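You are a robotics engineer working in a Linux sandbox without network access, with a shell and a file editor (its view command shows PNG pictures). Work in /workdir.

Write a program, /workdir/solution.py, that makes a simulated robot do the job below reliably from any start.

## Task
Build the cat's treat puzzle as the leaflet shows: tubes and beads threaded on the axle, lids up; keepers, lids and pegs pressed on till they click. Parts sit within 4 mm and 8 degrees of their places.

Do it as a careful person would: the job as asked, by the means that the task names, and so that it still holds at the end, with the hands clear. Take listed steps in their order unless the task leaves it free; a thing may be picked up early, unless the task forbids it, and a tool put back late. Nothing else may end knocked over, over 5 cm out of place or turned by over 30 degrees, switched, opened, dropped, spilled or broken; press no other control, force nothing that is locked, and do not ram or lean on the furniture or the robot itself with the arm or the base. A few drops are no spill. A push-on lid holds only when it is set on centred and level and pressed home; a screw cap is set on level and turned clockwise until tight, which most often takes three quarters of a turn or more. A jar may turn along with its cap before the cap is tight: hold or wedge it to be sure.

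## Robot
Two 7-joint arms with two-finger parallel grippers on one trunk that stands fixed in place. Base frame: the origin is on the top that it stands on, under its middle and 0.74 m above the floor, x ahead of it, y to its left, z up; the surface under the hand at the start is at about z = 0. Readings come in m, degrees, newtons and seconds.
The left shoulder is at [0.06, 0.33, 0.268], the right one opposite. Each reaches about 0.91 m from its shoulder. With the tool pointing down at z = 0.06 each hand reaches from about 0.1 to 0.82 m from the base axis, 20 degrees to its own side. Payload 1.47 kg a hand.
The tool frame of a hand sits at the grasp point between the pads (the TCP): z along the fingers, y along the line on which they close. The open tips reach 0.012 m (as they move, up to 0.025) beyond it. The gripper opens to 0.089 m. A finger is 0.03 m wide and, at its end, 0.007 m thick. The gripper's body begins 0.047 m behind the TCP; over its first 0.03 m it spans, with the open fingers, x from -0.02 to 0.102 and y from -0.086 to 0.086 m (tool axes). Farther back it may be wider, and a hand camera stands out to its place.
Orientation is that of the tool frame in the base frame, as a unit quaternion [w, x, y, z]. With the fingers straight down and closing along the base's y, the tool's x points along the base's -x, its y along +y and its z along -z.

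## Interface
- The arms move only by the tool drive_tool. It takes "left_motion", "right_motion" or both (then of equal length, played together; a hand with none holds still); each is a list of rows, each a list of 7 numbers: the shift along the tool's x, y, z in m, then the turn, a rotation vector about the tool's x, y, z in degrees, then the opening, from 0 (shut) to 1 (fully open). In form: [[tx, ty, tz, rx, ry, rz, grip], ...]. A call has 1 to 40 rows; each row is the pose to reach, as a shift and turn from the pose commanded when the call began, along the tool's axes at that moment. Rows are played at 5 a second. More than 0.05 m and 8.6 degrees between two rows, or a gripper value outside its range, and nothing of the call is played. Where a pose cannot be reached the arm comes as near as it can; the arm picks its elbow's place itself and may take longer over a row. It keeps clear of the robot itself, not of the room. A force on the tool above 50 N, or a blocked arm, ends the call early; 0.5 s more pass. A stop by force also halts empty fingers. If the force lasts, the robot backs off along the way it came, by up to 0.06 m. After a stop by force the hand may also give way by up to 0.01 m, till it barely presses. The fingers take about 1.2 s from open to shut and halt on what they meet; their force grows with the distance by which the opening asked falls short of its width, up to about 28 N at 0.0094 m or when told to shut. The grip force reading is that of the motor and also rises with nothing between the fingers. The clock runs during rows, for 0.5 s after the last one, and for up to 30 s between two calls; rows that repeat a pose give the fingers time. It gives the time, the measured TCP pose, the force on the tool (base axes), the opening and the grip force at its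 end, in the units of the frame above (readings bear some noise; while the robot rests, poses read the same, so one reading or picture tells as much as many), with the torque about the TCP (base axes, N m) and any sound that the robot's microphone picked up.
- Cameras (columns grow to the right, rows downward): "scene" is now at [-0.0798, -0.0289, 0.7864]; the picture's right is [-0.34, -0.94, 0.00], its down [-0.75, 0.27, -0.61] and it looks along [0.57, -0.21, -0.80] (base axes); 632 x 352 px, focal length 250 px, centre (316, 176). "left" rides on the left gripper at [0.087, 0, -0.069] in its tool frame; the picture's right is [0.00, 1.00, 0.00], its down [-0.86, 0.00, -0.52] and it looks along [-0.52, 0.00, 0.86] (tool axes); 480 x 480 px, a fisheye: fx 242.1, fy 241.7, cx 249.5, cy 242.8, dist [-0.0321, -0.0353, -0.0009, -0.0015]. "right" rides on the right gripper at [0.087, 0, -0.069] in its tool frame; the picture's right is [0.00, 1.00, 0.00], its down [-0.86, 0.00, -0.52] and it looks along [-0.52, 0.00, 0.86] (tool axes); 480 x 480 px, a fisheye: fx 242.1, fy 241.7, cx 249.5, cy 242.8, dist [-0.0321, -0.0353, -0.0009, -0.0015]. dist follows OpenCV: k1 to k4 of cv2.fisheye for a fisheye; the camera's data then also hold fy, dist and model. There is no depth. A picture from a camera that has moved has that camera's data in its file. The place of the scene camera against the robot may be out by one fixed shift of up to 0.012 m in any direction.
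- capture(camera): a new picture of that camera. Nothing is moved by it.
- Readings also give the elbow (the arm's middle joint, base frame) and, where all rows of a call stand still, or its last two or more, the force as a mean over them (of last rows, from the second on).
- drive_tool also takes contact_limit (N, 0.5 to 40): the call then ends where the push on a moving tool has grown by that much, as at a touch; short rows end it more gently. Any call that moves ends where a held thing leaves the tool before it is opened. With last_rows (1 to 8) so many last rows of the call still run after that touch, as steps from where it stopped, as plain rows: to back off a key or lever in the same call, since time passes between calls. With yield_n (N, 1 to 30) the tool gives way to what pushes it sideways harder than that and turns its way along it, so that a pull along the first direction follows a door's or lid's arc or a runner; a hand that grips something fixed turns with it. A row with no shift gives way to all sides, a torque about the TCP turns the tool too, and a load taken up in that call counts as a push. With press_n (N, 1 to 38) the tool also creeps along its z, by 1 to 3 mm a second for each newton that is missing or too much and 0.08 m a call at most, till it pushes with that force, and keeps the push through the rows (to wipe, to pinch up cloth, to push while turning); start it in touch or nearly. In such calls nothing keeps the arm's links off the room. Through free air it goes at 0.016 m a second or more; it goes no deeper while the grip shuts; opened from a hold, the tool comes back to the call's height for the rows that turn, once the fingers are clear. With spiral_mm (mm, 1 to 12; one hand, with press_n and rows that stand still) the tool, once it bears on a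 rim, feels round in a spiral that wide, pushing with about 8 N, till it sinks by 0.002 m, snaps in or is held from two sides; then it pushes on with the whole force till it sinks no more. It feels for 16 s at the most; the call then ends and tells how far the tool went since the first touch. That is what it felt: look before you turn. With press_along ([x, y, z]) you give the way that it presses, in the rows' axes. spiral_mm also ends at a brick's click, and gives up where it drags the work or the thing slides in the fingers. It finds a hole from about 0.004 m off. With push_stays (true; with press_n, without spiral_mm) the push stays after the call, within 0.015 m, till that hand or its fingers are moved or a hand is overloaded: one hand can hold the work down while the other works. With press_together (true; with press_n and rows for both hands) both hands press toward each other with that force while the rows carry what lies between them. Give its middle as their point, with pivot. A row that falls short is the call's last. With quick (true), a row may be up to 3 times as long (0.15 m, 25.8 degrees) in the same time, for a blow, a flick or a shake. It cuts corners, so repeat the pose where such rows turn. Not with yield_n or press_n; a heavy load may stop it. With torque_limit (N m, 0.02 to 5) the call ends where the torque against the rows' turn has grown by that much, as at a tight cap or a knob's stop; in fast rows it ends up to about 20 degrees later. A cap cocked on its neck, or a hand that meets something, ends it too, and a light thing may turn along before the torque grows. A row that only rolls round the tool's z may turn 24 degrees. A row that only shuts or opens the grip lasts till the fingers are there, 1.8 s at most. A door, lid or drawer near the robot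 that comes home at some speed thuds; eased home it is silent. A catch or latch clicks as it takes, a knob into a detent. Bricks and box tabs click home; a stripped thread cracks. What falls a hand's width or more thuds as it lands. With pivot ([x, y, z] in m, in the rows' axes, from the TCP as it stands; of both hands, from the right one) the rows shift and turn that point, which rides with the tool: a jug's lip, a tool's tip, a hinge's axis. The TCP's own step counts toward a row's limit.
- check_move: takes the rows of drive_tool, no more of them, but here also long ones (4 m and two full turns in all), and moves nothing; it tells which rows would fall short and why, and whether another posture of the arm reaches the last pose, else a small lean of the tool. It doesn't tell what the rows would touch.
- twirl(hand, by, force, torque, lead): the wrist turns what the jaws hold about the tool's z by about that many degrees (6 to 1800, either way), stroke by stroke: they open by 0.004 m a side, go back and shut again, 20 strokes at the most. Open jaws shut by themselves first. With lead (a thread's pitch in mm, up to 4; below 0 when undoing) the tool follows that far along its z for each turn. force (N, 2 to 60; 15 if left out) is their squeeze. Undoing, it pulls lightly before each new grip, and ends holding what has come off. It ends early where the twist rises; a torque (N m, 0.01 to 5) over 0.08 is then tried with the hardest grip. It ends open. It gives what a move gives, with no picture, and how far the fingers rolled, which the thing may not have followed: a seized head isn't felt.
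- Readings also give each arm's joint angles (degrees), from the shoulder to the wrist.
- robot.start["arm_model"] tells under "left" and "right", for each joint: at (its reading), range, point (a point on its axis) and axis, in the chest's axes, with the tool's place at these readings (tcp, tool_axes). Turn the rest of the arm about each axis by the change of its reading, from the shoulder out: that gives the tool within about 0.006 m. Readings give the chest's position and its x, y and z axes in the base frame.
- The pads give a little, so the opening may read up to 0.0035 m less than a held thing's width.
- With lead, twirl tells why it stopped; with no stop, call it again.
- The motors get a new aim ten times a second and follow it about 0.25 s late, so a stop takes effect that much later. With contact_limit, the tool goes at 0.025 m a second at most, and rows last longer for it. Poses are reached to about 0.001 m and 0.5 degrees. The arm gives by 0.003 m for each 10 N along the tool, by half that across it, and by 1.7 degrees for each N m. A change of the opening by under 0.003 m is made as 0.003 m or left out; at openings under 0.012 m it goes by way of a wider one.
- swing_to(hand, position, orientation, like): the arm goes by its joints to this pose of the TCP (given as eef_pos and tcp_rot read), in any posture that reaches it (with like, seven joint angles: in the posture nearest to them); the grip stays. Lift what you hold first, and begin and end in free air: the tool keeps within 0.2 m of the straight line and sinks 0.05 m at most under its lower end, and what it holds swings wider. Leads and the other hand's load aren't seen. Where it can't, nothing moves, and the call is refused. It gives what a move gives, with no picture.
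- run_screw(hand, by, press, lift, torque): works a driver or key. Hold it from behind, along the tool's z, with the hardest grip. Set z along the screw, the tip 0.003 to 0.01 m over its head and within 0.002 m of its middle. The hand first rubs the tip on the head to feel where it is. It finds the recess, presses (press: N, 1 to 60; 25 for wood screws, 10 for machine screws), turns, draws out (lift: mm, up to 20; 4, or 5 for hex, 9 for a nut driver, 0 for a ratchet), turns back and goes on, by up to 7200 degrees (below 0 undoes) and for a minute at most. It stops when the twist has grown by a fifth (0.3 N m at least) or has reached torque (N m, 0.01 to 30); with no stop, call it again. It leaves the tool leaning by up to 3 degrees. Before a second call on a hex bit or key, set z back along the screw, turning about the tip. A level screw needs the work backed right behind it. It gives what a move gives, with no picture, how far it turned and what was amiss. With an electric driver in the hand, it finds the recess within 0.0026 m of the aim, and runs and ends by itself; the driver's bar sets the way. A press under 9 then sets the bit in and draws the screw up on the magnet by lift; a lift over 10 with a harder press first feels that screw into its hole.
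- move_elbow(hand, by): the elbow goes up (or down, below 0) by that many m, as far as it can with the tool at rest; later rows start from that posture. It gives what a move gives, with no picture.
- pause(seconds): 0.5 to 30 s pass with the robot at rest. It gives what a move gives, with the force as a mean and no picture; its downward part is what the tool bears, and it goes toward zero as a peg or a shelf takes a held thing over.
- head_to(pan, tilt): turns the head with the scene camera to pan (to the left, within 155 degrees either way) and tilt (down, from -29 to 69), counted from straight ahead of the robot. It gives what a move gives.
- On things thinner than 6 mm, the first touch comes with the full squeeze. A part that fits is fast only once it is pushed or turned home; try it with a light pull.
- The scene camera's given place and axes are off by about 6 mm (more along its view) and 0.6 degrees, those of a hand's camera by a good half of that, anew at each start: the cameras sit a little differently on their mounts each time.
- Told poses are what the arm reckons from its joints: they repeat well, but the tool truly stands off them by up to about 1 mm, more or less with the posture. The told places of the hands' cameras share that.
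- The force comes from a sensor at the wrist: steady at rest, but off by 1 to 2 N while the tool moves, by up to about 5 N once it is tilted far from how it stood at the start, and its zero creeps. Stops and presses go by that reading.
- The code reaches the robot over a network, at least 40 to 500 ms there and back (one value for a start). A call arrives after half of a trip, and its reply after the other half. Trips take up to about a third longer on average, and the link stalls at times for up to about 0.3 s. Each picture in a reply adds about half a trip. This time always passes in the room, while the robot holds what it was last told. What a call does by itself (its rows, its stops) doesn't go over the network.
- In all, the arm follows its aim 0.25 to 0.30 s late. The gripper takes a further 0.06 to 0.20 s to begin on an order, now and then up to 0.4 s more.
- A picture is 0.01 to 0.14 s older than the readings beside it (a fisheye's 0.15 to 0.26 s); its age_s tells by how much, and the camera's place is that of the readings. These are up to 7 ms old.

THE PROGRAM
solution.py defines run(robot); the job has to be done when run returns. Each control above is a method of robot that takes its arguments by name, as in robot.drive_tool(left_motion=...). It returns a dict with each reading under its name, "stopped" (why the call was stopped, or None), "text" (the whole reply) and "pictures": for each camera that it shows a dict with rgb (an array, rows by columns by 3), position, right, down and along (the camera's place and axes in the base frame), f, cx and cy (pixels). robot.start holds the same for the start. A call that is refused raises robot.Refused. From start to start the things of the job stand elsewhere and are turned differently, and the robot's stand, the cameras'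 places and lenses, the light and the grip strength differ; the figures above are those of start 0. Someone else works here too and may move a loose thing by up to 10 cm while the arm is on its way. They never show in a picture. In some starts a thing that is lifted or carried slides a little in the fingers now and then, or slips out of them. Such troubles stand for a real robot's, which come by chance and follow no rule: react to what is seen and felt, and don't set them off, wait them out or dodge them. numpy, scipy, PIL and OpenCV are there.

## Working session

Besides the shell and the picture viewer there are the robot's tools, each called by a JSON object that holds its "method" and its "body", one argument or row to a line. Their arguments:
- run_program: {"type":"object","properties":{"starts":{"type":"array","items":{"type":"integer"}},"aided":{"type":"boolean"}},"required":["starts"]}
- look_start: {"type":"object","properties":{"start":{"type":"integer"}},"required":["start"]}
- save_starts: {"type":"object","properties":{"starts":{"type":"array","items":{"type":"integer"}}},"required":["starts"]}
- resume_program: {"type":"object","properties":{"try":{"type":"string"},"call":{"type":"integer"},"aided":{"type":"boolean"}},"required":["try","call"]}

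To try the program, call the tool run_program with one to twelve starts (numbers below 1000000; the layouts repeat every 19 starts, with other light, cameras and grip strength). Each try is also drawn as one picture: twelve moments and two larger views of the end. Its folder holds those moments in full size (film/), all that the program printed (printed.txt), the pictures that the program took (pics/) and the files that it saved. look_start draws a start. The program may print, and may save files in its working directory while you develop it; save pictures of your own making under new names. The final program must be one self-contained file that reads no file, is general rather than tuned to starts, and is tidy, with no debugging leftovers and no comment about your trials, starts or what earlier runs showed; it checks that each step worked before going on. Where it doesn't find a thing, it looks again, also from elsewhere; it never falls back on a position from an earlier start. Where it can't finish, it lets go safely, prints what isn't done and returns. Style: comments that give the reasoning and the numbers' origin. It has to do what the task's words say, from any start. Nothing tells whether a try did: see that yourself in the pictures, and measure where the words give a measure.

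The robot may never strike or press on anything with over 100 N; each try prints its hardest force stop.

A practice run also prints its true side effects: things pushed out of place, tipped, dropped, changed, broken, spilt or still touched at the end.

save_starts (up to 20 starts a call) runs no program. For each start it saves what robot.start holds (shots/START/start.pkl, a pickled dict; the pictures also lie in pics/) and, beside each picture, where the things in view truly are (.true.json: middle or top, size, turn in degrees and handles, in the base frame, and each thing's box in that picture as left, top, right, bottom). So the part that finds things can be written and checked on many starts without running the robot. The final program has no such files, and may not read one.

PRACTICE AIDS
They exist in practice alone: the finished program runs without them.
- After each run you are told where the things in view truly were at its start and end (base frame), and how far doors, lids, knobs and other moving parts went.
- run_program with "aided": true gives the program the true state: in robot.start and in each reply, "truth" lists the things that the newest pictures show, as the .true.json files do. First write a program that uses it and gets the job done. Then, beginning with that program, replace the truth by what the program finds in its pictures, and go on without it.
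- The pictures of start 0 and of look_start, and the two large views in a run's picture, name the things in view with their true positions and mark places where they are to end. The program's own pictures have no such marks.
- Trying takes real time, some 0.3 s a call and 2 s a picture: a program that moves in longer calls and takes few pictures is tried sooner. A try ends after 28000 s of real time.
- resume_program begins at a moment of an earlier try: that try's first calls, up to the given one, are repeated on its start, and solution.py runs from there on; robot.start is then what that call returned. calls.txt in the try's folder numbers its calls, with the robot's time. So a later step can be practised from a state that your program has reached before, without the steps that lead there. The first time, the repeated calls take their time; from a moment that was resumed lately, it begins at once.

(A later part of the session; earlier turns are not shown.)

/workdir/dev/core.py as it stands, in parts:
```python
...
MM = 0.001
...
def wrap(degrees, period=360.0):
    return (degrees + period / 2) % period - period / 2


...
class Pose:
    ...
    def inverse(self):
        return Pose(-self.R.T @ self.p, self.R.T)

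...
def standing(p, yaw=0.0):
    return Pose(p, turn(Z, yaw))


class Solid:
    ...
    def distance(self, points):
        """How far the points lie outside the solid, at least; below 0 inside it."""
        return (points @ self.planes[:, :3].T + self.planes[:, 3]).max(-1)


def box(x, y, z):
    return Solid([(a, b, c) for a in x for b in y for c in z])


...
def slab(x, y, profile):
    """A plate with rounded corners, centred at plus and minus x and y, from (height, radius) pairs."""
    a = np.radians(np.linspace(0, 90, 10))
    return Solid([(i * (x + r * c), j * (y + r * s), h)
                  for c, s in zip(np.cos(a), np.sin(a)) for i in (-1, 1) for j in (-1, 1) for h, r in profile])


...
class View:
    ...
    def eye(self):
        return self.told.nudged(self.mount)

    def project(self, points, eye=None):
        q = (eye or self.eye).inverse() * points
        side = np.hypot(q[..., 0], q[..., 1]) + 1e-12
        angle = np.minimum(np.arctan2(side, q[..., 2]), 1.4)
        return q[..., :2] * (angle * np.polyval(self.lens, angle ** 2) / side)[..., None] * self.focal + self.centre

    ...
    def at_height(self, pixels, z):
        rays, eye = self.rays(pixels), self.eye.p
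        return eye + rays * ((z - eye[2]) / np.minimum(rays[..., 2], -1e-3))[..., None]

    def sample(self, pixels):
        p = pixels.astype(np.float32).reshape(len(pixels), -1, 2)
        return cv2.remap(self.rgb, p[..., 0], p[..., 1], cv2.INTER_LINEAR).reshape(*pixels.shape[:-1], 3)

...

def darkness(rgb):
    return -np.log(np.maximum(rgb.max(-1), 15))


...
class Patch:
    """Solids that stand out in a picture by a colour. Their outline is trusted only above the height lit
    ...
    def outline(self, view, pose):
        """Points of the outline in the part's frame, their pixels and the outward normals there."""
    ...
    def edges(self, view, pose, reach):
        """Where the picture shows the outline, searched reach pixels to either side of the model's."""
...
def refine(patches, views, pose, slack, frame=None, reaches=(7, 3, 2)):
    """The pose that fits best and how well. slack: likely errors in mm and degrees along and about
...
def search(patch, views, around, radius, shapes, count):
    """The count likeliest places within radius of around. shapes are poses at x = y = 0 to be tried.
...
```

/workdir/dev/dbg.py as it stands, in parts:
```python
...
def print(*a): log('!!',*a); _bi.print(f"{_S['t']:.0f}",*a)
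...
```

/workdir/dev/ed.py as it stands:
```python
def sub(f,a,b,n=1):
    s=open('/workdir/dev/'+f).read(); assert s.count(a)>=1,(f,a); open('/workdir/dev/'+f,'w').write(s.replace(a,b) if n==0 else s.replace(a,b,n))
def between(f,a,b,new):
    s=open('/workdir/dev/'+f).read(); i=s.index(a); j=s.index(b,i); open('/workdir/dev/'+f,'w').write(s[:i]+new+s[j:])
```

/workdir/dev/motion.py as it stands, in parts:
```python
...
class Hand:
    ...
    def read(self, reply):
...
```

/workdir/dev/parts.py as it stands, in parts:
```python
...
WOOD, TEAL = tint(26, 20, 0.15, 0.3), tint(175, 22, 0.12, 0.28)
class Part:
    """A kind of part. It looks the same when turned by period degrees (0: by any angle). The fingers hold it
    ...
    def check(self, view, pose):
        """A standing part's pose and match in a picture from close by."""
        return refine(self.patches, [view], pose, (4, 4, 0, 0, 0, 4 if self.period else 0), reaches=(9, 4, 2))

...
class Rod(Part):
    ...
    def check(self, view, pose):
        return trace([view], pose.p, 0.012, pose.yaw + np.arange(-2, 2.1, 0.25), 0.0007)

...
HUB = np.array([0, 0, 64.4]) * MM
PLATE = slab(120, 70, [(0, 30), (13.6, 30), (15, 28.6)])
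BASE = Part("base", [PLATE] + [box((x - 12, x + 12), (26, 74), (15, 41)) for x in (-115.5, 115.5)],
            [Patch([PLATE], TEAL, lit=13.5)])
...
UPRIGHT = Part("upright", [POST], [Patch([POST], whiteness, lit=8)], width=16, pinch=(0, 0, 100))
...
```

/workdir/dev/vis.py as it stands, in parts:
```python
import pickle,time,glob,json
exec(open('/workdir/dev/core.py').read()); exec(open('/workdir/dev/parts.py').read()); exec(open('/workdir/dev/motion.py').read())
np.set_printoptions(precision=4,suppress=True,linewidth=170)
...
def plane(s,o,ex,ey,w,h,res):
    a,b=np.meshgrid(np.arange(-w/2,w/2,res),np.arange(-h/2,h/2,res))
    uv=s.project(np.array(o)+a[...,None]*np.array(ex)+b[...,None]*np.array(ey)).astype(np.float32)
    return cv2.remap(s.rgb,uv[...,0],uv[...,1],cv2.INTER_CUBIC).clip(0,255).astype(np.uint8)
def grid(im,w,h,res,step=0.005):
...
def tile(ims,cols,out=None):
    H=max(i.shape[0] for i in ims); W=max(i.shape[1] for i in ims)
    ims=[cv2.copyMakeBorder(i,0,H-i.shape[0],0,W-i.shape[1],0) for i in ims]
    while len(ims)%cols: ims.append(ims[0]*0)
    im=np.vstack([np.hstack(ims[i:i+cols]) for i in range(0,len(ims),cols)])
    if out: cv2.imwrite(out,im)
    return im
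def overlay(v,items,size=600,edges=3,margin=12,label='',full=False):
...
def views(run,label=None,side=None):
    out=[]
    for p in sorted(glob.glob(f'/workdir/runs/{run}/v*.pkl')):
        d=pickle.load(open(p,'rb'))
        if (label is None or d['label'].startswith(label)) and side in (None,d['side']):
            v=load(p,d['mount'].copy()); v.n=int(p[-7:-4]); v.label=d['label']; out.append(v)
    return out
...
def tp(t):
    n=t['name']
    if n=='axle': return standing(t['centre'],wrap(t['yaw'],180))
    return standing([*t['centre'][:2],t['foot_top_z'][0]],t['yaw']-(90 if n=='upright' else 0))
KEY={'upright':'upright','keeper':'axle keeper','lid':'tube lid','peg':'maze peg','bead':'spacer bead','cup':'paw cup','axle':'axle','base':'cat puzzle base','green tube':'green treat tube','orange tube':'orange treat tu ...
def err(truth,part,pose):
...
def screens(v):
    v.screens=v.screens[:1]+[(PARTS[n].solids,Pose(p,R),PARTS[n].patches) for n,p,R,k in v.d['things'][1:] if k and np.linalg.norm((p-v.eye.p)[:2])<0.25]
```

```bash
cd /workdir/runs; grep -n "STEP 25" -A62 018_start17/log.txt | cut -c1-170; grep -h "fit check_base" 018_start*/log.txt | python -c "
import sys,re,numpy as np
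A=[]
for l in sys.stdin:
    m=float(re.search(r' m ([\d.]+)',l).group(1)); t=l.split('truth')
    if len(t)>1: A.append([m]+[float(x) for x in re.findall(r'-?[\d.]+',t[1])])
A=np.array(A); np.set_printoptions(precision=2,suppress=True)
for lo,hi in((0.55,0.7),(0.7,0.8),(0.8,0.9),(0.9,1.01)):
    B=A[(A[:,0]>=lo)&(A[:,0]<hi)]; print(lo,len(B),np.percentile(abs(B[:,[1,2,4]]),[50,90,100],axis=0).T.tolist() if len(B) else '')
"
```

```text
442:   892 c540 STEP 25 fit_peg 
443-   898 c544   pic 73 r approach<take<fit_peg
444-   898 c544       truth tube lid [0.544, -0.131, 0.148] yaw 69.0 tilt 0
445-   898 c544     fit check peg d [ 0.6 -0.1  0. ] [0. 0. 0.] m 0.99 vs truth [0.4 0.  0.  0. ]
446-   903 c546     touch close_on<take<fit_peg short -0.1 [ 435.  -510.1   34.4] F [ 0.  -0.2  0.2]
447-   904 c547     grip 0.000 w 0.0208 F [-0.1 -0.2  0.4] J [-20  11  -6 140   2  29 -27]
448-   910 c551   pic 74 r carry_over<click_home<fit_peg
449-   910 c551       truth maze peg [0.582, -0.357, 0.077] yaw 69.0 tilt 1
450-   910 c551     load peg slid [0. 0. 0.] refit [-0.7  0.3 -0.1] m 0.58 vs truth [ 0.7 -0.5  0.6  0. ]
451-   910 c551     fit check_base base d [-0.5  1.6  0. ] [ 0.  0. -1.] m 0.73 vs truth [-0.6  0.8 -0.5 -1. ]
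452-   914 c553    STOP stopped in row 11 (right hand): the force on the tool changed by as mu None drive<touch<lower<click_home<fit_peg
453-   914 c553     touch lower<click_home<fit_p short 15.0 [ 580.6 -355.8   50.4] F [-0.1  0.1  0.8]
454-   919 c556    STOP stopped in row 12 (right hand): the force on the tool changed by as mu None drive<touch<lower<click_home<fit_peg
455-   919 c556     touch lower<click_home<fit_p short 13.6 [ 582.7 -356.5   49. ] F [ 2.  -1.3 -0.1]
456-   920 c557      steer [ 582.7 -356.4   49.1] lag [ 0.  -0.1 -2.3] F [ 0.4 -2.2  3.5] M [ 0.  -0.4  0.3]
457-   922 c558      steer [ 582.7 -356.5   49. ] lag [-1.  -0.1 -4.4] F [ 1.1 -1.7  5.9] M [ 0.5 -0.5  0.3]
458-   923 c559      steer [ 582.9 -356.6   48.8] lag [-2.  -0.  -6.4] F [ 0.9 -1.9  8.9] M [ 0.3 -0.7  0.4]
459-   924 c560      steer [ 582.9 -356.7   48.6] lag [-3.1  0.1 -8.4] F [ 1.1 -2.2 11.5] M [ 0.  -0.6  0.3]
460-   925 c561      steer [ 582.7 -356.8   48.5] lag [ -3.9   0.2 -10.5] F [ 0.7 -1.4 14.3] M [ 0.3 -1.   0.4]
461-   926 c562      steer [ 582.6 -356.7   47.1] lag [ -4.7   0.3 -11.3] F [ 0.9 -1.6 16.3] M [ 0.2 -1.2  0.3]
462-   928 c563      steer [ 582.6 -356.8   46.7] lag [ -5.5   0.6 -13.1] F [ 1.4 -2.  18.3] M [ 0.2 -1.4  0.3]
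463-   929 c564      steer [ 582.5 -356.9   44.1] lag [ -6.2   0.8 -12.7] F [ 3.5 -2.4 17.1] M [ 0.2 -1.6  0.3]
464-   930 c565      steer [ 583.  -356.8   43.6] lag [ -7.2   0.9 -14.4] F [ 4.6 -2.8 18.4] M [ 0.  -0.7  0.6]
465-   931 c566      steer [ 583.  -356.8   43.6] lag [ -7.8   0.9 -16.6] F [ 2.1 -2.5 22.4] M [ 0.1 -0.6  0.3]
466-   932 c567      steer [ 582.5 -356.6   40.9] lag [ -8.2   0.8 -16.1] F [ 3.  -2.9 22. ] M [ 0.3 -1.2  0.4]
467-   934 c568      steer [ 582.5 -356.6   40.5] lag [ -8.8   0.7 -17.9] F [ 2.7 -1.6 24.1] M [ 0.2 -0.7  0.3]
468-   935 c569      steer [ 582.4 -356.6   40.4] lag [ -9.2   0.7 -20. ] F [ 2.4 -1.9 27.7] M [0.  0.2 0.3]
469-   936 c570      steer [ 582.5 -356.6   40.4] lag [ -9.9   0.8 -22.2] F [ 0.2 -1.8 31.8] M [-0.1  0.8  0.3]
470-   937 c571      steer [ 582.5 -356.6   40.4] lag [-10.7   0.8 -24.4] F [ 0.1 -2.  34.8] M [-0.4  1.6  0.3]
471-   938 c572      steer [ 582.4 -356.6   40.4] lag [-11.5   0.8 -26.6] F [ 0.3 -2.3 37.6] M [-0.7  2.9  0.8]
472-   941 c573      steer [ 582.  -356.5   40.4] lag [ 0.4 -0.1  0. ] F [ 1.8 -1.4  0. ] M [ 0.4 -0.9  0.9]
473-   942 c574     grip 0.035 w 0.0347 F [-0.2 -0.2  0.1] J [ -3  26   0 117   0  38  19]
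474-   946 c576     grip 0.000 w 0.0 F [-0.4 -0.5  0. ] J [ -3  18   0 114   0  48  19]
475-   950 c578    STOP stopped in row 12 (right hand): the force on the tool changed by as mu None drive<touch<click_home<fit_peg
476-   950 c578     touch click_home<fit_peg short 5.8 [ 581.4 -355.7   87.1] F [ 0.  -0.2  0.8]
477-   951 c579      steer [ 581.6 -355.7   87. ] lag [-0.2  0.  -2.1] F [-1.3 -0.2  3.9] M [1.1 0.  0.2]
478-   952 c580      steer [ 580.9 -355.8   86.8] lag [-0.5  0.1 -4.1] F [-0.3  0.   6.3] M [ 1.1 -0.2  0.3]
479-   953 c581      steer [ 581.3 -355.7   86.7] lag [-1.5  0.2 -6.2] F [-1.2  0.2  9.4] M [1.2 0.3 0.4]
480-   955 c582      steer [ 581.1 -355.7   86.7] lag [-2.1  0.2 -8.4] F [-1.1  0.  12.5] M [1.  0.5 0.3]
481-   956 c583      steer [ 581.5 -355.6   86.6] lag [ -3.2   0.2 -10.5] F [-2.2  0.4 15.5] M [0.8 1.6 0.4]
482-   957 c584      steer [ 581.4 -355.7   86.3] lag [ -4.2   0.4 -12.4] F [-1.8 -0.2 19.4] M [0.4 1.5 0.3]
483-   958 c585      steer [ 581.3 -355.8   86.3] lag [ -5.1   0.5 -14.6] F [-0.9  0.5 21.9] M [0.8 1.6 0.3]
484-   959 c586      steer [ 581.4 -355.9   86.3] lag [ -6.    0.8 -16.8] F [-2.7  0.4 25.5] M [0.9 2.2 0.3]
485-   961 c587      steer [ 581.3 -355.8   86.3] lag [ -7.    0.9 -19. ] F [-0.9 -0.1 27.3] M [1.  1.5 0.2]
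486-   962 c588      steer [ 581.4 -355.8   86.3] lag [ -7.9   1.  -21.2] F [-1.  -0.5 29.8] M [1.  1.4 0.3]
487-   963 c589      steer [ 581.5 -355.8   86.2] lag [ -8.9   1.1 -23.3] F [-3.  -0.4 33.6] M [1.  2.4 0.2]
488-   964 c590      steer [ 581.4 -355.8   86.2] lag [-10.    1.2 -25.5] F [-1.5 -0.1 37.4] M [1.2 2.3 0.1]
489-   965 c591      steer [ 581.4 -355.8   86.2] lag [-11.    1.3 -27.7] F [-1.7 -0.2 40.2] M [1.2 2.2 0.1]
490-   966 c592      steer [ 581.5 -355.7   86.2] lag [-12.    1.3 -29.9] F [-1.4 -0.4 42.8] M [1.  2.4 0.2]
491-   968 c593      steer [ 581.5 -355.7   86.2] lag [-13.    1.3 -32.1] F [-1.5 -0.7 45.8] M [ 1.   2.5 -0.6]
492-   971 c594      steer [ 581.1 -355.9   86.6] lag [ 0.4  0.2 -0.4] F [ 1.4 -0.8  2.8] M [ 0.7 -0.4  0.4]
493-   972 c595 !! fit_peg: the peg didn't click
494-   977 c599   pic 75 r approach<take<fit_peg
495-   977 c599       truth maze peg [0.578, -0.354, 0.04] yaw 67.0 tilt 16
496-   977 c599     fit check peg d [ 1.5 -0.2  0. ] [0. 0. 0.] m 0.66 vs truth [ 4.1 -2.  -3.   0. ]
497-   981 c601     touch close_on<take<fit_peg short -0.6 [ 582.3 -355.7   43.9] F [-0.2 -0.1  0.1]
498-   983 c602     grip 0.000 w 0.0208 F [-0.2 -2.7  1. ] J [ -4  20   2 130   2  14  -5]
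499-   986 c605   pic 76 r carry_over<click_home<fit_peg
500-   986 c605       truth cat puzzle base [0.569, -0.222, 0.021] yaw 70.0 tilt 0
501-   986 c605       truth upright [0.483, -0.314, 0.079] yaw 70.0 tilt 0
502-   986 c605       truth upright [0.561, -0.097, 0.079] yaw -110.0 tilt 0
503-   986 c605       truth axle [0.522, -0.207, 0.125] yaw -110.0 tilt 1
504-   986 c605       truth orange treat tube [0.496, -0.276, 0.104] yaw 70.0 tilt 2
0.55 4 [[0.30000000000000004, 1.1, 1.4], [0.35, 0.47000000000000003, 0.5], [0.25, 0.51, 0.6]]
0.7 8 [[0.6499999999999999, 1.15, 1.5], [0.30000000000000004, 0.89, 1.1], [0.44999999999999996, 0.86, 1.0]]
0.8 15 [[0.5, 0.86, 1.0], [0.4, 0.6599999999999999, 0.7], [0.3, 0.4, 0.5]]
0.9 102 [[0.4, 0.9, 2.2], [0.5, 1.1, 1.4], [0.3, 0.4, 0.5]]
```

```bash
cd /workdir/dev; grep -h "touch lower<click_home<fit_p" ../runs/018_start*/log.txt | awk '{print $6}' | sort -n | tr '\n' ' '; echo;  grep -h "touch lower<click_home<fit_l" ../runs/018_start*/log.txt | awk '{print $6}' | sort -n | tr '\n' ' '; echo; grep -h "touch lower<click_home<fit_k" ../runs/018_start*/log.txt | awk '{print $6}' | sort -n | tr '\n' ' '; echo; cat > t46.py <<'E'
exec(open('vis.py').read())
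ims=[]
for run,n in(('018_start17',74),('018_start10',None),('018_start23',None)):
    V=views(run,'carry_over<click_home<fit_peg')
    v=V[0]; screens(v)
    t=[tp(t) for t in v.truth if t['name']=='cat puzzle base'][0]
    q,m=refine(BASE.patches,[v],t,(5,5,0,0,0,3))
    ims.append(overlay(v,[(BASE.patches[0],q)],size=640,label=f'{run} {v.n} {m:.2f} {q.yaw-t.yaw:.1f}',full=True))
tile(ims,3,'/workdir/v/a.png')
E
python t46.py
```

```text
8.2 8.7 12.0 12.2 12.2 12.5 12.7 12.7 12.8 12.8 12.9 13.2 13.2 13.2 13.3 13.4 13.4 13.4 13.5 13.5 13.6 13.7 15.0 
3.4 6.4 6.5 6.7 6.7 6.7 6.7 6.8 6.8 6.8 6.8 6.9 6.9 6.9 6.9 6.9 6.9 7.0 12.3 12.4 12.4 12.4 12.4 12.4 12.5 12.5 12.5 12.5 12.5 12.5 12.5 12.5 12.5 12.5 12.5 12.6 12.6 12.6 12.7 
6.9 6.9 7.0 7.0 7.0 7.1 7.1 7.1 7.2 7.2 7.3 8.6 
```

View /workdir/v/a.png

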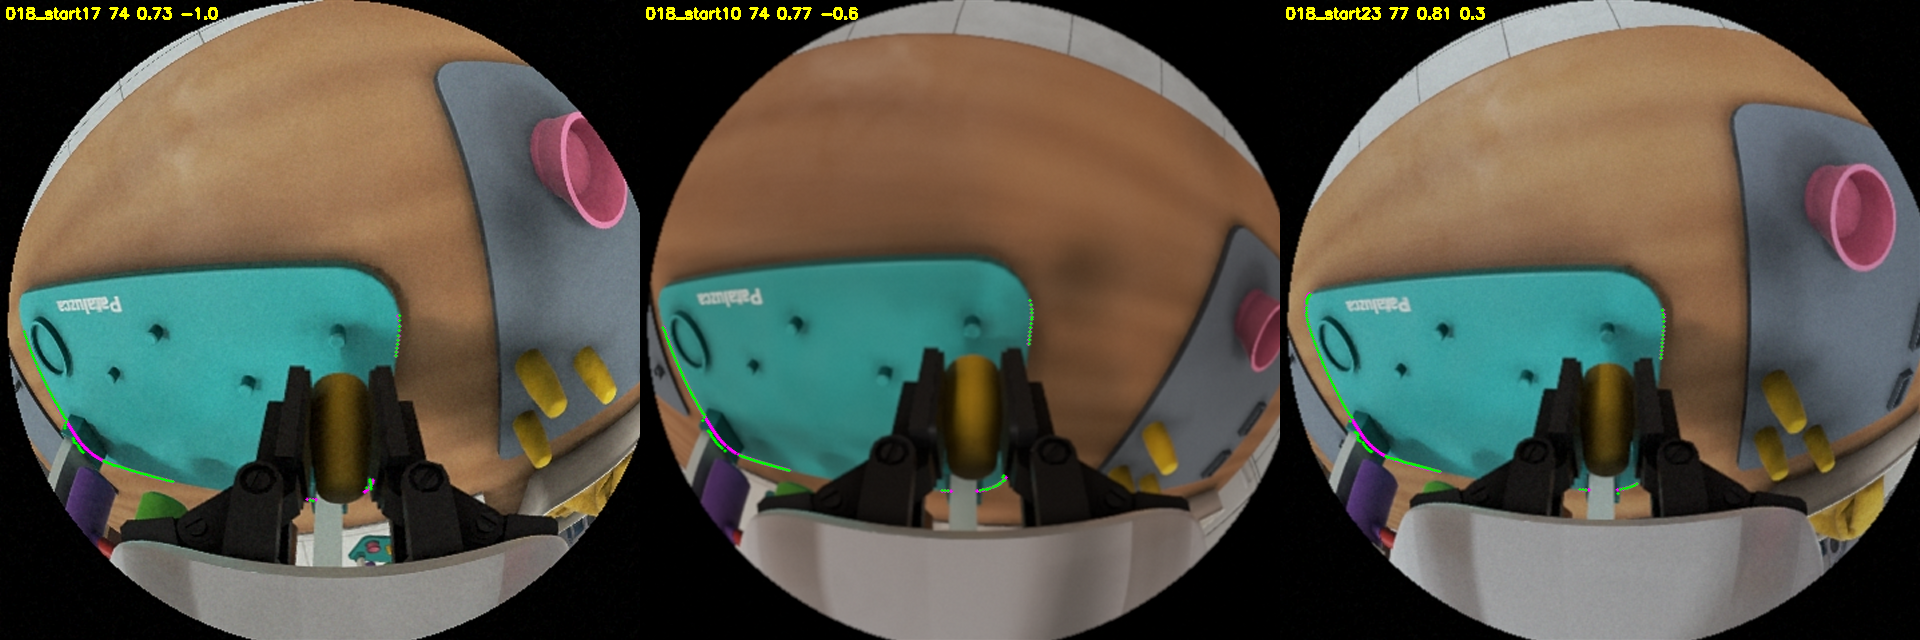

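```bash
cd /workdir/dev; cat > t47.py <<'E'
exec(open('vis.py').read())
P=Patch([PLATE],TEAL); ims=[]
for run in('10','12','13','17','23'):
    for v in views('018_start'+run,'carry_over<click_home<fit_peg')[:4]:
        screens(v)
        t=[tp(t) for t in v.truth if t['name']=='cat puzzle base'][0]
        pts,px,n,c=P.edges(v,t,4); low=pts[:,2]<0.005
        o=P.outline(v,t)[0]
        hit=t.inverse()*v.at_height(px[low],0)
        print(run,v.n,low.sum(),(o[:,2]<0.005).sum(),'px',np.percentile(((px-v.project(t*pts))*n).sum(1)[low],[10,50,90]).round(1),'mm',np.median(PLATE.distance(hit+0.001*Z)).round(4)*1000)
        if len(ims)<6 and v.n%2: 
            ims.append(np.vstack([cv2.resize(v.rgb[170:260,200:380].astype(np.uint8)[...,::-1],None,fx=3.5,fy=3.5,interpolation=cv2.INTER_CUBIC)]))
tile(ims,3,'/workdir/v/a.png')
E
python t47.py
```

```text
10 74 118 118 px [-3.5 -2.5 -2.1] mm -1.0
10 76 129 129 px [-2.3 -1.8 -0.6] mm -1.0
10 78 127 127 px [-3.8 -2.4 -1.9] mm -1.0
10 80 136 136 px [-2.1 -1.2 -0.6] mm -1.0
12 84 116 116 px [-3.7 -3.3 -2.4] mm -1.0
12 86 127 127 px [-3.  -2.4 -1.3] mm -1.0
12 88 124 124 px [-3.9 -3.4 -2.3] mm -1.0
12 90 132 132 px [-3.3 -2.8 -2.3] mm -1.0
13 82 117 119 px [-3.5 -3.1 -2.7] mm -1.0
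13 84 129 129 px [-3.5 -2.8 -1.7] mm -1.0
13 86 116 127 px [-3.9 -3.6 -2.8] mm -1.0
13 88 135 135 px [-3.2 -2.7 -2.6] mm -1.0
17 74 119 119 px [-4.8 -2.6 -1.6] mm -1.0
17 76 115 115 px [-2.3 -2.1 -1.4] mm -1.0
17 78 115 115 px [-3.7 -2.2 -1.1] mm -1.0
17 79 117 117 px [-3.8 -2.5 -1.9] mm -1.0
23 77 113 113 px [-2.9 -1.9 -1.3] mm -1.0
23 79 126 126 px [-3.2 -3.  -1.9] mm -1.0
23 81 123 123 px [-2.5 -2.4 -2. ] mm -1.0
23 83 129 129 px [-3.7 -2.8 -2.3] mm -1.0
```

View /workdir/v/a.png

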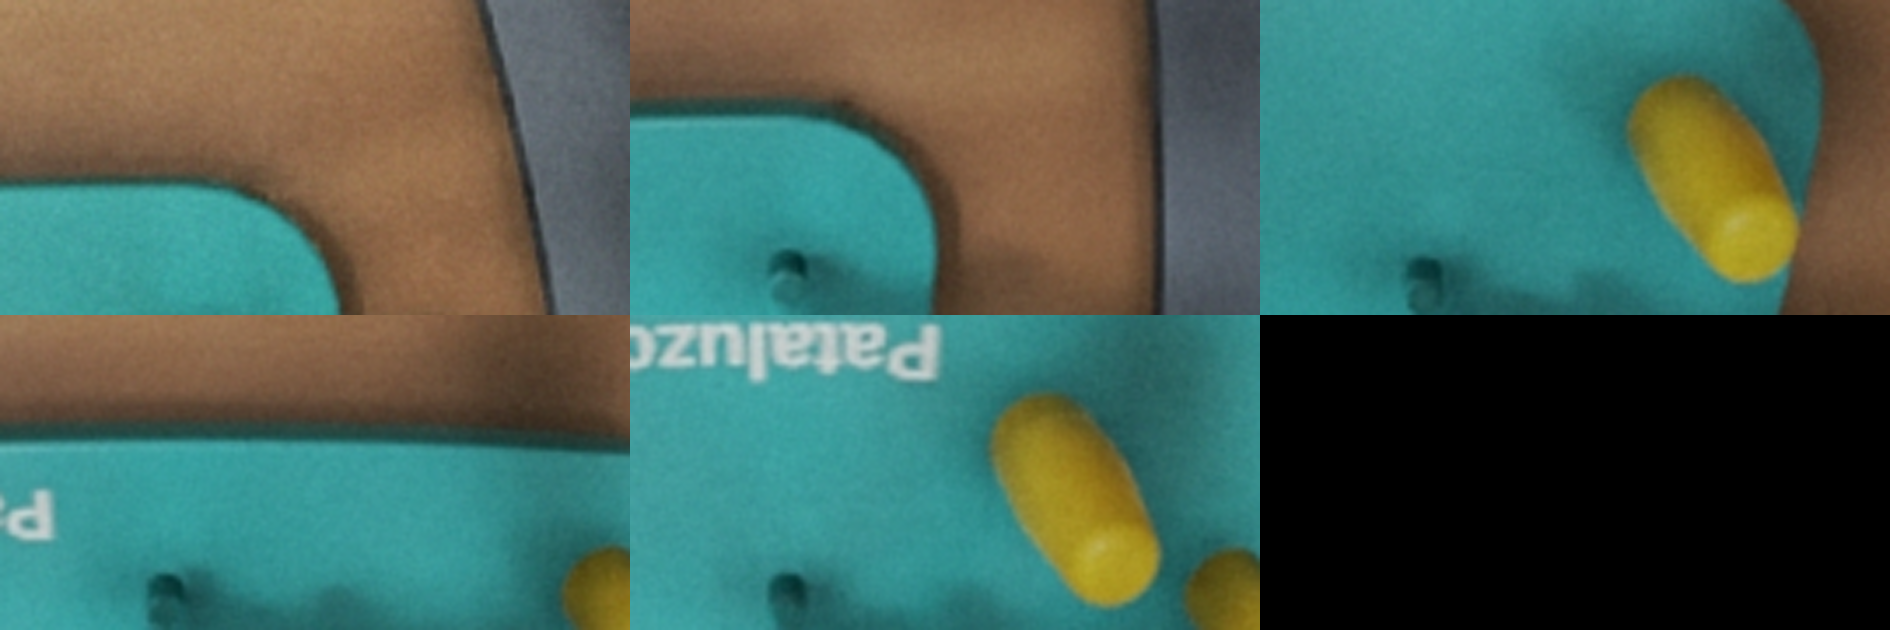

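```bash
cd /workdir/dev; cat > t48.py <<'E'
exec(open('vis.py').read())
def tealness(rgb): return np.clip((rgb[...,1]-rgb[...,0])/60,0,None)
FACE=slab(120,70,[(13.6,30),(15,28.6)])
alts={'old':BASE.patches,'new':[Patch([FACE],tealness)],'new+cov':[Patch([FACE],tealness,covers=BASE.solids[1:])]}
R={}
for run in('10','12','13','17','19','23'):
    for v in views('018_start'+run):
        if not v.label.startswith(('carry_over','confirm','space')): continue
        screens(v)
        t=[tp(t) for t in v.truth if t['name']=='cat puzzle base'][0]
        for k,P in alts.items():
            q,m=refine(P,[v],standing([*t.p[:2]+(0.001,-0.001),0],t.yaw+0.5),(5,5,0,0,0,3))
            at=t.inverse()*v.hand.p; e=(q*at-t*at)[:2]*1000
            R.setdefault((v.label.split('<')[0][:5]+v.label.split('<')[-1][:9],k),[]).append((m,np.linalg.norm(e),abs(wrap(q.yaw-t.yaw))))
for k,a in sorted(R.items()):
    a=np.array(a); print(f'{str(k):36s}',len(a),'m',np.percentile(a[:,0],[0,50]).round(2),'err',np.percentile(a[:,1],[50,90,100]).round(1),'yaw',np.percentile(a[:,2],[50,100]).round(1))
E
python t48.py
```

```text
('carryfit_cup', 'new')              5 m [0.81 0.84] err [1.1 1.3 1.3] yaw [0.2 0.5]
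('carryfit_cup', 'new+cov')          5 m [0.92 0.96] err [1.1 1.3 1.3] yaw [0.2 0.5]
('carryfit_cup', 'old')              5 m [0.63 0.66] err [1.  1.6 1.9] yaw [0.2 0.5]
('carryfit_keepe', 'new')            12 m [0.97 0.99] err [0.8 1.5 1.8] yaw [0.3 0.4]
('carryfit_keepe', 'new+cov')        12 m [0.97 0.99] err [0.8 1.5 1.8] yaw [0.3 0.4]
('carryfit_keepe', 'old')            12 m [0.97 0.98] err [0.8 1.4 1.7] yaw [0.3 0.4]
('carryfit_lid', 'new')              21 m [0.98 0.99] err [0.9 1.4 1.6] yaw [0.3 0.4]
('carryfit_lid', 'new+cov')          21 m [0.98 0.99] err [0.9 1.4 1.6] yaw [0.3 0.4]
('carryfit_lid', 'old')              21 m [0.89 0.99] err [0.8 1.3 1.5] yaw [0.3 0.4]
('carryfit_peg', 'new')              23 m [0.85 0.93] err [0.8 1.5 2. ] yaw [0.3 0.5]
('carryfit_peg', 'new+cov')          23 m [0.96 0.99] err [0.8 1.5 2. ] yaw [0.3 0.5]
('carryfit_peg', 'old')              23 m [0.74 0.83] err [0.8 1.9 3.1] yaw [0.3 1. ]
('carryfit_uprig', 'new')            13 m [0.93 0.94] err [1.  1.3 1.5] yaw [0.2 0.5]
('carryfit_uprig', 'new+cov')        13 m [1. 1.] err [1.  1.3 1.5] yaw [0.2 0.5]
('carryfit_uprig', 'old')            13 m [0.93 0.94] err [1.  1.3 1.4] yaw [0.3 0.5]
('carryhang_axle', 'new')            6 m [0.9  0.97] err [0.8 1.  1.1] yaw [0.4 0.4]
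('carryhang_axle', 'new+cov')        6 m [0.9  0.97] err [0.8 1.  1.1] yaw [0.4 0.4]
('carryhang_axle', 'old')            6 m [0.92 0.97] err [0.8 1.1 1.1] yaw [0.3 0.5]
('confifit_cup', 'new')              5 m [0.91 0.93] err [0.8 1.2 1.3] yaw [0.2 0.5]
('confifit_cup', 'new+cov')          5 m [0.97 0.99] err [0.8 1.2 1.3] yaw [0.2 0.5]
('confifit_cup', 'old')              5 m [0.83 0.87] err [0.9 1.2 1.4] yaw [0.3 0.4]
('confifit_uprig', 'new')            12 m [0.94 0.95] err [1.  1.2 1.5] yaw [0.2 0.5]
('confifit_uprig', 'new+cov')        12 m [1. 1.] err [0.9 1.3 1.5] yaw [0.2 0.5]
('confifit_uprig', 'old')            12 m [0.93 0.95] err [1.  1.2 1.5] yaw [0.3 0.5]
('confihang_axle', 'new')            6 m [0.99 0.99] err [0.7 1.  1.1] yaw [0.3 0.4]
('confihang_axle', 'new+cov')        6 m [0.99 0.99] err [0.7 1.  1.1] yaw [0.3 0.4]
('confihang_axle', 'old')            6 m [0.99 0.99] err [0.7 0.9 1. ] yaw [0.3 0.4]
('spacespace_tub', 'new')            6 m [1. 1.] err [0.6 1.  1.2] yaw [0.4 0.5]
('spacespace_tub', 'new+cov')        6 m [1. 1.] err [0.6 1.  1.2] yaw [0.4 0.5]
('spacespace_tub', 'old')            6 m [0.98 0.99] err [0.7 1.  1.3] yaw [0.4 0.5]
```

```bash
cd /workdir/dev; python - <<'E'
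exec(open('ed.py').read())
between('parts.py','PLATE = slab','POST =','''SOCKETS = [box((x - 12, x + 12), (26, 74), (15, 41)) for x in (-115.5, 115.5)]
# The plate's sides fade into their shadow, so only its top face is traced.
BASE = Part("base", [slab(120, 70, [(0, 30), (15, 30)])] + SOCKETS,
            [Patch([slab(120, 70, [(13.6, 30), (15, 28.6)])], tealness, covers=SOCKETS)])
''')
sub('core.py','def darkness','''def tealness(rgb):
    """0 for wood, mat and white, 1 to 2 for the base's top, a third of that for its sides."""
    return np.maximum(rgb[..., 1] - rgb[..., 0], 0) / 60


def darkness''')
E
cd ../runs; awk '/STEP 25/,/STEP 29/' 018_start10/log.txt | grep -v "truth\|pic \|grip" | cut -c1-130 | sed 's/lag \[[^]]*\]//; s/M \[.*//' | head -90
```

```text
   913 c529 STEP 25 fit_peg 
   925 c535     touch close_on<take<fit_peg short -0.3 [ 500.4 -513.6   34.2] F [-0.3 -0.7 -0.4]
   937 c542    STOP stopped in row 12 (right hand): the force on the tool changed by as mu None drive<touch<lower<click_home<fit_p
   937 c542     touch lower<click_home<fit_p short 13.2 [ 605.1 -299.7   48.6] F [ 0.  -0.8  0.1]
   938 c543      steer [ 604.7 -299.7   48.7]  F [-0.4 -1.3  3.1] 
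   940 c544      steer [ 604.8 -299.7   48.6]  F [-0.7 -0.3  5.6] 
   941 c545      steer [ 604.9 -299.9   48.3]  F [-0.9 -0.6  8.6] 
   942 c546      steer [ 605.3 -300.    47.2]  F [-0.4 -0.7  9.9] 
   943 c547      steer [ 605.2 -300.3   47. ]  F [ 0.  -1.5 12.6] 
   945 c548      steer [ 605.  -300.2   46.1]  F [-0.3 -1.7 15.5] 
   946 c549      steer [ 605.  -300.3   45.6]  F [ 0.4 -1.9 17.1] 
   947 c550      steer [ 605.  -300.3   45.4]  F [-1.4 -2.1 20.1] 
   948 c551      steer [ 605.4 -300.5   44.9]  F [-1.6 -2.9 23. ] 
   950 c552    HEARD  snap drive<steer<press<click_home<fit_peg
   950 c552      steer [ 605.  -300.4   40.6]  F [ 2.8 -2.9 17.7] 
   952 c553      steer [ 605.1 -300.4   40.6]  F [ 3.7  0.2 -1.7] 
   955 c555 STEP 26 fit_peg 
   966 c561     touch close_on<take<fit_peg short 1.5 [ 440.4 -512.6   36. ] F [ 0.  -0.5 -0.3]
   980 c568    STOP stopped in row 12 (right hand): the force on the tool changed by as mu None drive<touch<lower<click_home<fit_p
   980 c568     touch lower<click_home<fit_p short 12.8 [ 566.3 -257.3   49.8] F [ 1.2 -0.5 -0.9]
   981 c569      steer [ 565.9 -257.4   50.1]  F [-0.4 -1.1  3.5] 
   983 c570      steer [ 566.  -257.5   49.9]  F [-0.6 -0.3  6. ] 
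   984 c571      steer [ 566.1 -257.5   49.3]  F [-0.3 -0.8  8. ] 
   985 c572      steer [ 566.3 -257.3   48.7]  F [-1.  -1.1 11.6] 
   986 c573      steer [ 566.2 -257.4   48.6]  F [ 0.3 -0.5 12.8] 
   988 c574      steer [ 566.4 -257.5   47.7]  F [ 0.1 -1.  16.3] 
   989 c575      steer [ 566.4 -257.7   47.3]  F [-0.3 -1.5 18.9] 
   990 c576      steer [ 566.4 -257.7   46.8]  F [-0.3 -1.9 21.5] 
   992 c577      steer [ 566.2 -257.7   46.6]  F [ 1.1 -1.2 22.7] 
   993 c578    HEARD  snap drive<steer<press<click_home<fit_peg
   993 c578      steer [ 566.2 -257.4   42. ]  F [ 3.7 -1.  18. ] 
   995 c579      steer [ 566.1 -257.4   42. ]  F [ 3.  -0.5 -1.1] 
   998 c581 STEP 27 fit_peg 
  1008 c587     touch close_on<take<fit_peg short -0.5 [ 462.8 -460.6   34. ] F [-0.3 -0.4 -0.4]
  1022 c594    STOP stopped in row 12 (right hand): the force on the tool changed by as mu None drive<touch<lower<click_home<fit_p
  1022 c594     touch lower<click_home<fit_p short 12.2 [ 591.2 -205.    47.3] F [ 0.9 -0.3 -1. ]
  1023 c595      steer [ 591.2 -205.    47.4]  F [ 0.3 -1.3  2.7] 
  1024 c596      steer [ 591.1 -205.1   47.2]  F [-0.9 -0.4  5.7] 
  1026 c597      steer [ 591.  -204.8   47. ]  F [-0.6 -1.1  8.4] 
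  1027 c598      steer [ 590.9 -205.1   46.4]  F [ 0.5 -0.8  9.8] 
  1028 c599      steer [ 591.1 -205.3   45.9]  F [-1.4 -0.8 13.1] 
  1029 c600      steer [ 591.  -205.3   45.3]  F [-0.3 -0.4 15. ] 
  1031 c601      steer [ 590.9 -205.3   44.9]  F [-0.3 -0.9 17.6] 
  1032 c602    HEARD  snap drive<steer<press<click_home<fit_peg
  1032 c602      steer [ 590.9 -205.1   41.3]  F [ 3.3 -0.7 13.9] 
  1034 c603      steer [ 591.  -205.2   41.3]  F [ 3.7  0.3 -2. ] 
  1037 c605 STEP 28 fit_peg 
  1047 c611     touch close_on<take<fit_peg short 0.5 [ 523.3 -463.    35. ] F [ 0.  -0.4 -0.5]
  1062 c618    STOP stopped in row 13 (right hand): the force on the tool changed by as mu None drive<touch<lower<click_home<fit_p
  1062 c618     touch lower<click_home<fit_p short 13.3 [ 553.1 -162.3   49.2] F [-0.3 -0.5  0.2]
  1063 c619      steer [ 552.7 -162.3   49.5]  F [ 0.4 -0.1  2.8] 
  1064 c620      steer [ 552.8 -162.3   48.9]  F [-1.  -0.5  6.2] 
  1065 c621      steer [ 552.8 -162.3   48.9]  F [-3.1 -1.3 10.1] 
  1066 c622      steer [ 553.  -162.2   48.9]  F [-2.3 -0.7 12.6] 
  1068 c623      steer [ 552.9 -162.2   48.9]  F [-2.7 -1.6 15.9] 
  1069 c624      steer [ 552.8 -162.6   46.1]  F [-1.  -1.4 15.5] 
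  1070 c625      steer [ 553.  -162.6   46.1]  F [-1.7 -1.3 18.3] 
  1072 c626      steer [ 552.8 -162.6   45.9]  F [-1.7 -0.9 20.6] 
  1073 c627      steer [ 552.7 -162.8   44.9]  F [-1.2 -1.6 22. ] 
  1074 c628      steer [ 552.9 -162.5   43.1]  F [-1.1 -1.6 22.8] 
  1075 c629      steer [ 553.  -162.7   40.4]  F [ 1.1 -0.4 21.8] 
  1077 c630      steer [ 553.  -162.7   40.4]  F [ 3.1  0.7 -1.4] 
  1086 c635    STOP stopped in row 12 (right hand): the force on the tool changed by as mu None drive<touch<click_home<fit_peg
  1086 c635     touch click_home<fit_peg short 6.2 [ 552.2 -161.4   87.5] F [ 0.2 -0.4  0.3]
  1088 c636      steer [ 551.8 -161.6   87.5]  F [-0.9 -0.8  3.4] 
  1089 c637      steer [ 552.  -161.5   87.5]  F [0.3 0.  5.8] 
  1090 c638      steer [ 552.6 -161.4   87.5]  F [ 0.3 -1.1  9.9] 
  1091 c639      steer [ 553.2 -161.5   87.4]  F [-0.5 -0.9 12.7] 
  1093 c640      steer [ 552.4 -161.7   87.5]  F [ 0.9 -0.9 15.1] 
  1094 c641      steer [ 552.3 -161.6   87.4]  F [ 0.2 -1.  18.3] 
  1095 c642      steer [ 552.3 -161.6   87.3]  F [ 0.2 -0.9 20.9] 
  1096 c643      steer [ 553.3 -161.7   87. ]  F [ 0.6 -1.7 23.2] 
  1098 c644    STOP stopped in row 3 (right hand): the force on the tool passed its limit  snap drive<steer<press<click_home<fit_p
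  1098 c644      steer [ 550.  -162.2   84.1]  F [-1.3 -0.5  1.3] 
  1100 c645      steer [ 555.6 -160.8  100.1]  F [-0.1 -0.6 -0.4] 
  1101 c646 STEP 29 fit_cup
```

```bash
cd /workdir/dev; grep -n "slipped" -A16 ../runs/018_start19/log.txt | cut -c1-150 | head -24; cat > t49.py <<'E'
exec(open('vis.py').read())
import sys
def crop(v,p,half,size=450,label=''):
    c=v.project(np.array(p,float)); s=size/(2*half*242/np.linalg.norm(v.eye.p-p))
    M=np.array([[s,0,size/2-s*c[0]],[0,s,size/2-s*c[1]]])
    im=cv2.warpAffine(v.rgb,M,(size,size),flags=cv2.INTER_CUBIC).clip(0,255).astype(np.uint8)[:,:,::-1].copy()
    cv2.putText(im,label,(5,18),0,0.5,(0,255,255),2); return im
ims=[]
for v in views('018_start19'):
    T=[t for t in v.truth if t['name']=='tube lid' and t.get('tilt',0)>150 and t['centre'][2]<0.03]
    if T and len(ims)<4: ims.append(crop(v,T[0]['centre'],0.04,label=f'{v.n} {v.label[:12]}'))
V=views('018_start10')
U=[tp(t) for t in V[6].truth if t['name']=='upright']; A=[tp(t) for v in V[12:20] for t in v.truth if t['name']=='axle'][0]
v=[v for v in V if v.label.startswith('approach<take<fit_peg')][0]
ims.append(grid(plane(v,[*U[0].p[:2],0.015],U[0].R[:,0],-U[0].R[:,1],0.09,0.09,0.0002),0.09,0.09,0.0002,0.01))
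v=[v for v in V if v.label.startswith('approach<take<present')][0]
ims.append(grid(plane(v,[*A.p[:2],0.02],A.R[:,0],-A.R[:,1],0.27,0.27,0.0006),0.27,0.27,0.0006,0.02))
for v in views('018_start20'):
    T=[t for t in v.truth if t['name']=='spacer bead' and t.get('tilt',0)>60 and t['centre'][2]<0.03]
    if T and len(ims)<8: ims.append(crop(v,T[0]['centre'],0.04,label=f'{v.n} {v.label[:12]}'))
tile(ims,4,'/workdir/v/a.png')
E
python t49.py
```

```text
72:   174 c98 !! fit_upright: the upright slipped out of the fingers
73-   178 c101   pic 24 r overlook<survey<fit_upright
74-   182 c104   pic 25 r overlook<survey<fit_upright
75-   182 c104     find upright 0.90  [ 1.1  0.5  0.  -0.5]
76-   188 c107    move_elbow right 0.05787294580234659 [ 13. -14. -61. 139.  24.  30. -70.]
77-   189 c109   pic 26 r pocket_side<fit_upright
78-   189 c109     fit check upright d [-0.2 -0.   0. ] [0. 0. 0.] m 0.85 vs truth [ 0.9  0.5  0.  -0.5]
79-   189 c109  pocket 1 3.4553252028226265
80-   194 c112   pic 27 r approach<fit_upright
81-   194 c112     fit check upright d [0.4 0.3 0. ] [ 0.   0.  -0.1] m 0.98 vs truth [ 1.4  0.8  0.  -0.6]
82-   198 c114     touch close_on<fit_upright short -0.4 [ 453.8 -642.1  107.6] F [ 0.  -0.3  0. ]
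83-   200 c115     grip 0.000 w 0.016 F [ 0.  -0.3  0. ] J [  6  22 -47 118  21  48 -56]
84-   206 c118   pic 28 r carry_over<fit_upright
85-   206 c118       truth upright [0.533, -0.35, 0.137] yaw 108.0 tilt 0
86-   206 c118     load upright slid [0. 0. 0.] refit [1.6 0.9 2.6] m 0.92 vs truth [ 0.1  0.8 -0.3  0.5]
87-   206 c118     fit check_base base d [-1.5  0.3  0. ] [ 0.   0.  -0.1] m 1.00 vs truth [-0.1  1.3 -0.5  0.4]
88-   212 c120    STOP stopped in row 21 (right hand): the force on the tool changed by as mu None drive<touch<lower<fit_upright
--
434:   932 c530 !! fit_lid: the lid slipped out of the fingers
435-   936 c533   pic 74 r overlook<survey<approach<take<fit_lid
436-   936 c533       truth tube lid [0.326, 0.136, 0.007] yaw -88.0 tilt 180
437-   940 c536   pic 75 r overlook<survey<approach<take<fit_lid
438-   940 c536     find lid 0.75  [-0.6  0.2 -0.5  0.7]
439-   948 c540   pic 76 r approach<take<fit_lid
```

View /workdir/v/a.png

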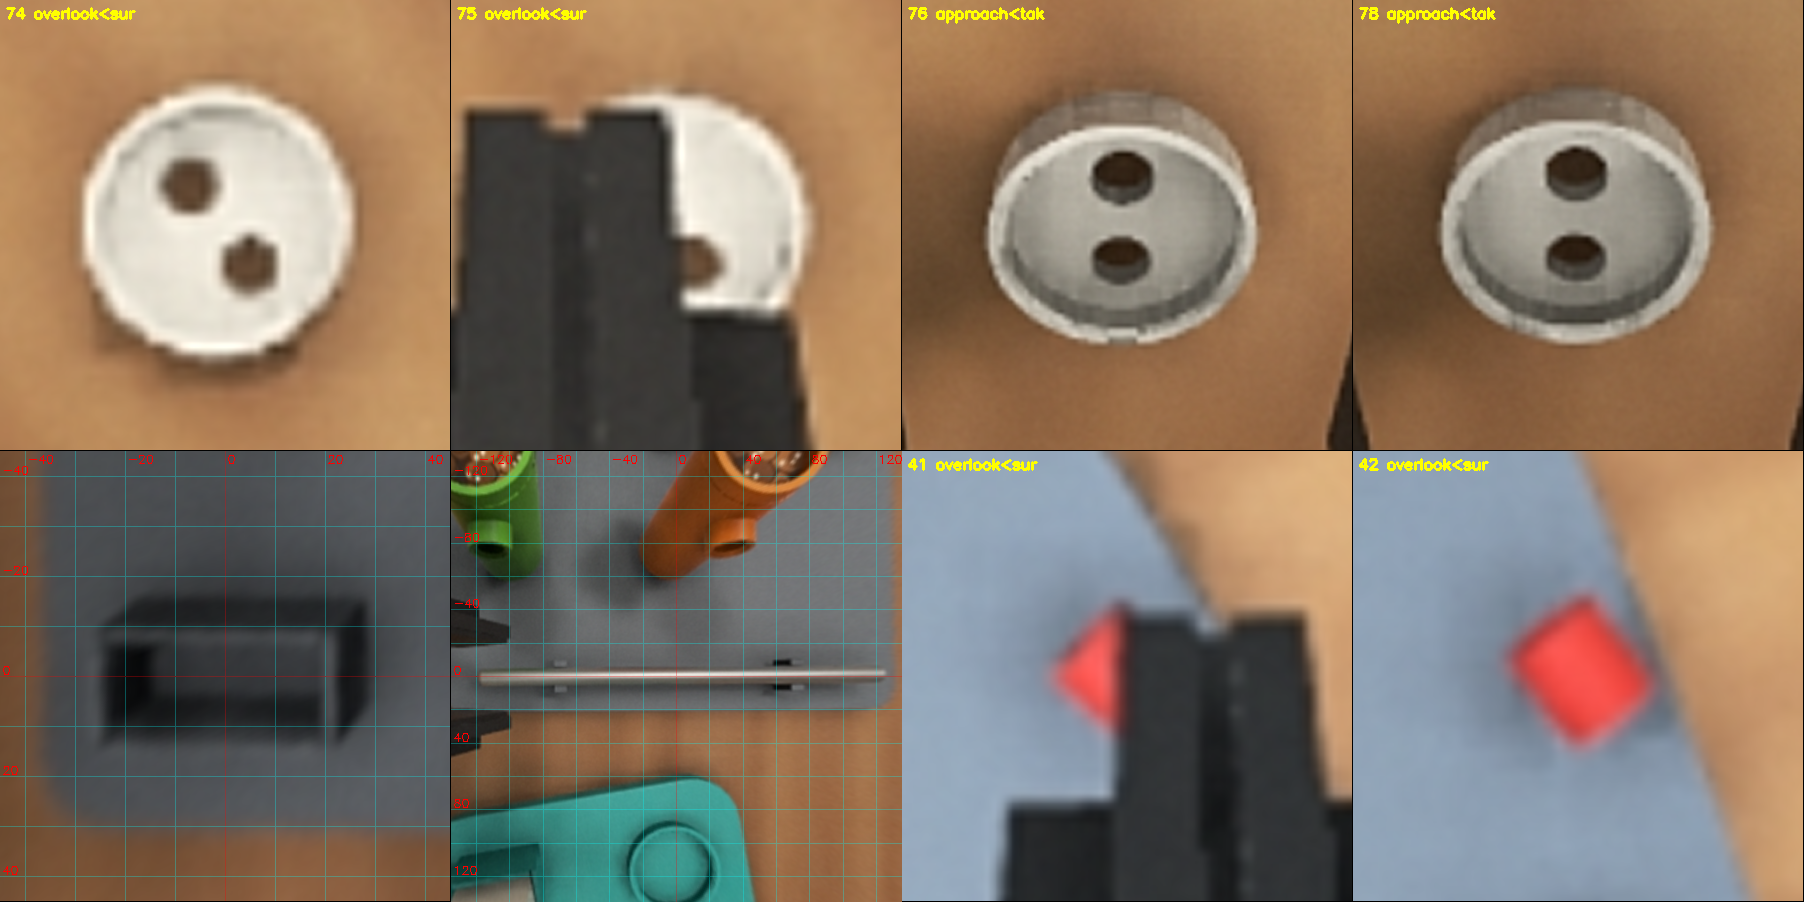

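```bash
cd /workdir/dev; grep -h "find axle" ../runs/01[5678]_start*/log.txt | sed 's/\[[^]]*\]//g' | awk '{print $5,$6,$7}' | sort | tr '\n' ';'; grep -h " rod m" ../runs/01[5678]_start*/log.txt | awk '{print $5}' | sort | tr '\n' ' '; cat > t50.py <<'E'
exec(open('vis.py').read())
for run in sorted(glob.glob('/workdir/runs/018_start*')):
    out=[]
    for v in views(run.split('/')[-1],'pocket_side'):
        q=min([tp(t) for t in v.truth if t['name']=='upright'],key=lambda q:np.linalg.norm((q.p-v.eye.p)[:2]))
        pose,m=UPRIGHT.check(v,q)
        line=np.array([(x,y,128) for x in range(-3,4) for y in np.arange(4.5,8,0.5)])*MM
        s=[darkness(v.sample(v.project(pose*(line*(1,side,1))))).mean() for side in(1,-1)]
        out.append(round(float(s[0]-s[1]),2))
    print(run[-2:],out,end='; ')
E
python t50.py
```

```text
0.76 0.74 0.70;1.26 0.70 0.41;1.32 0.51 0.47;1.36 0.81 0.78;1.37 0.63 0.45;1.37 0.69 0.65;1.39 0.55 0.44;1.39 0.69 0.51;1.40 0.50 0.42;1.40 0.71 ;1.40 0.79 0.52;1.41 0.76 0.73;1.36 1.40 1.40 1.40 1.41 1.41 1.41 1.41 1.41 1.41 1.41 1.42 1.42 10 [0.85, 0.44]; 11 []; 12 [0.84, 1.06, 0.48]; 13 [1.12, 0.4]; 16 [0.8, 0.45]; 17 [1.03, 0.41]; 19 [0.92, 0.41, 0.42]; 20 [0.76, 0.39]; 21 [1.14, 0.39]; 22 [0.84, 0.42]; 23 [0.88, 0.44]; 25 [1.19, 0.39]; 
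```

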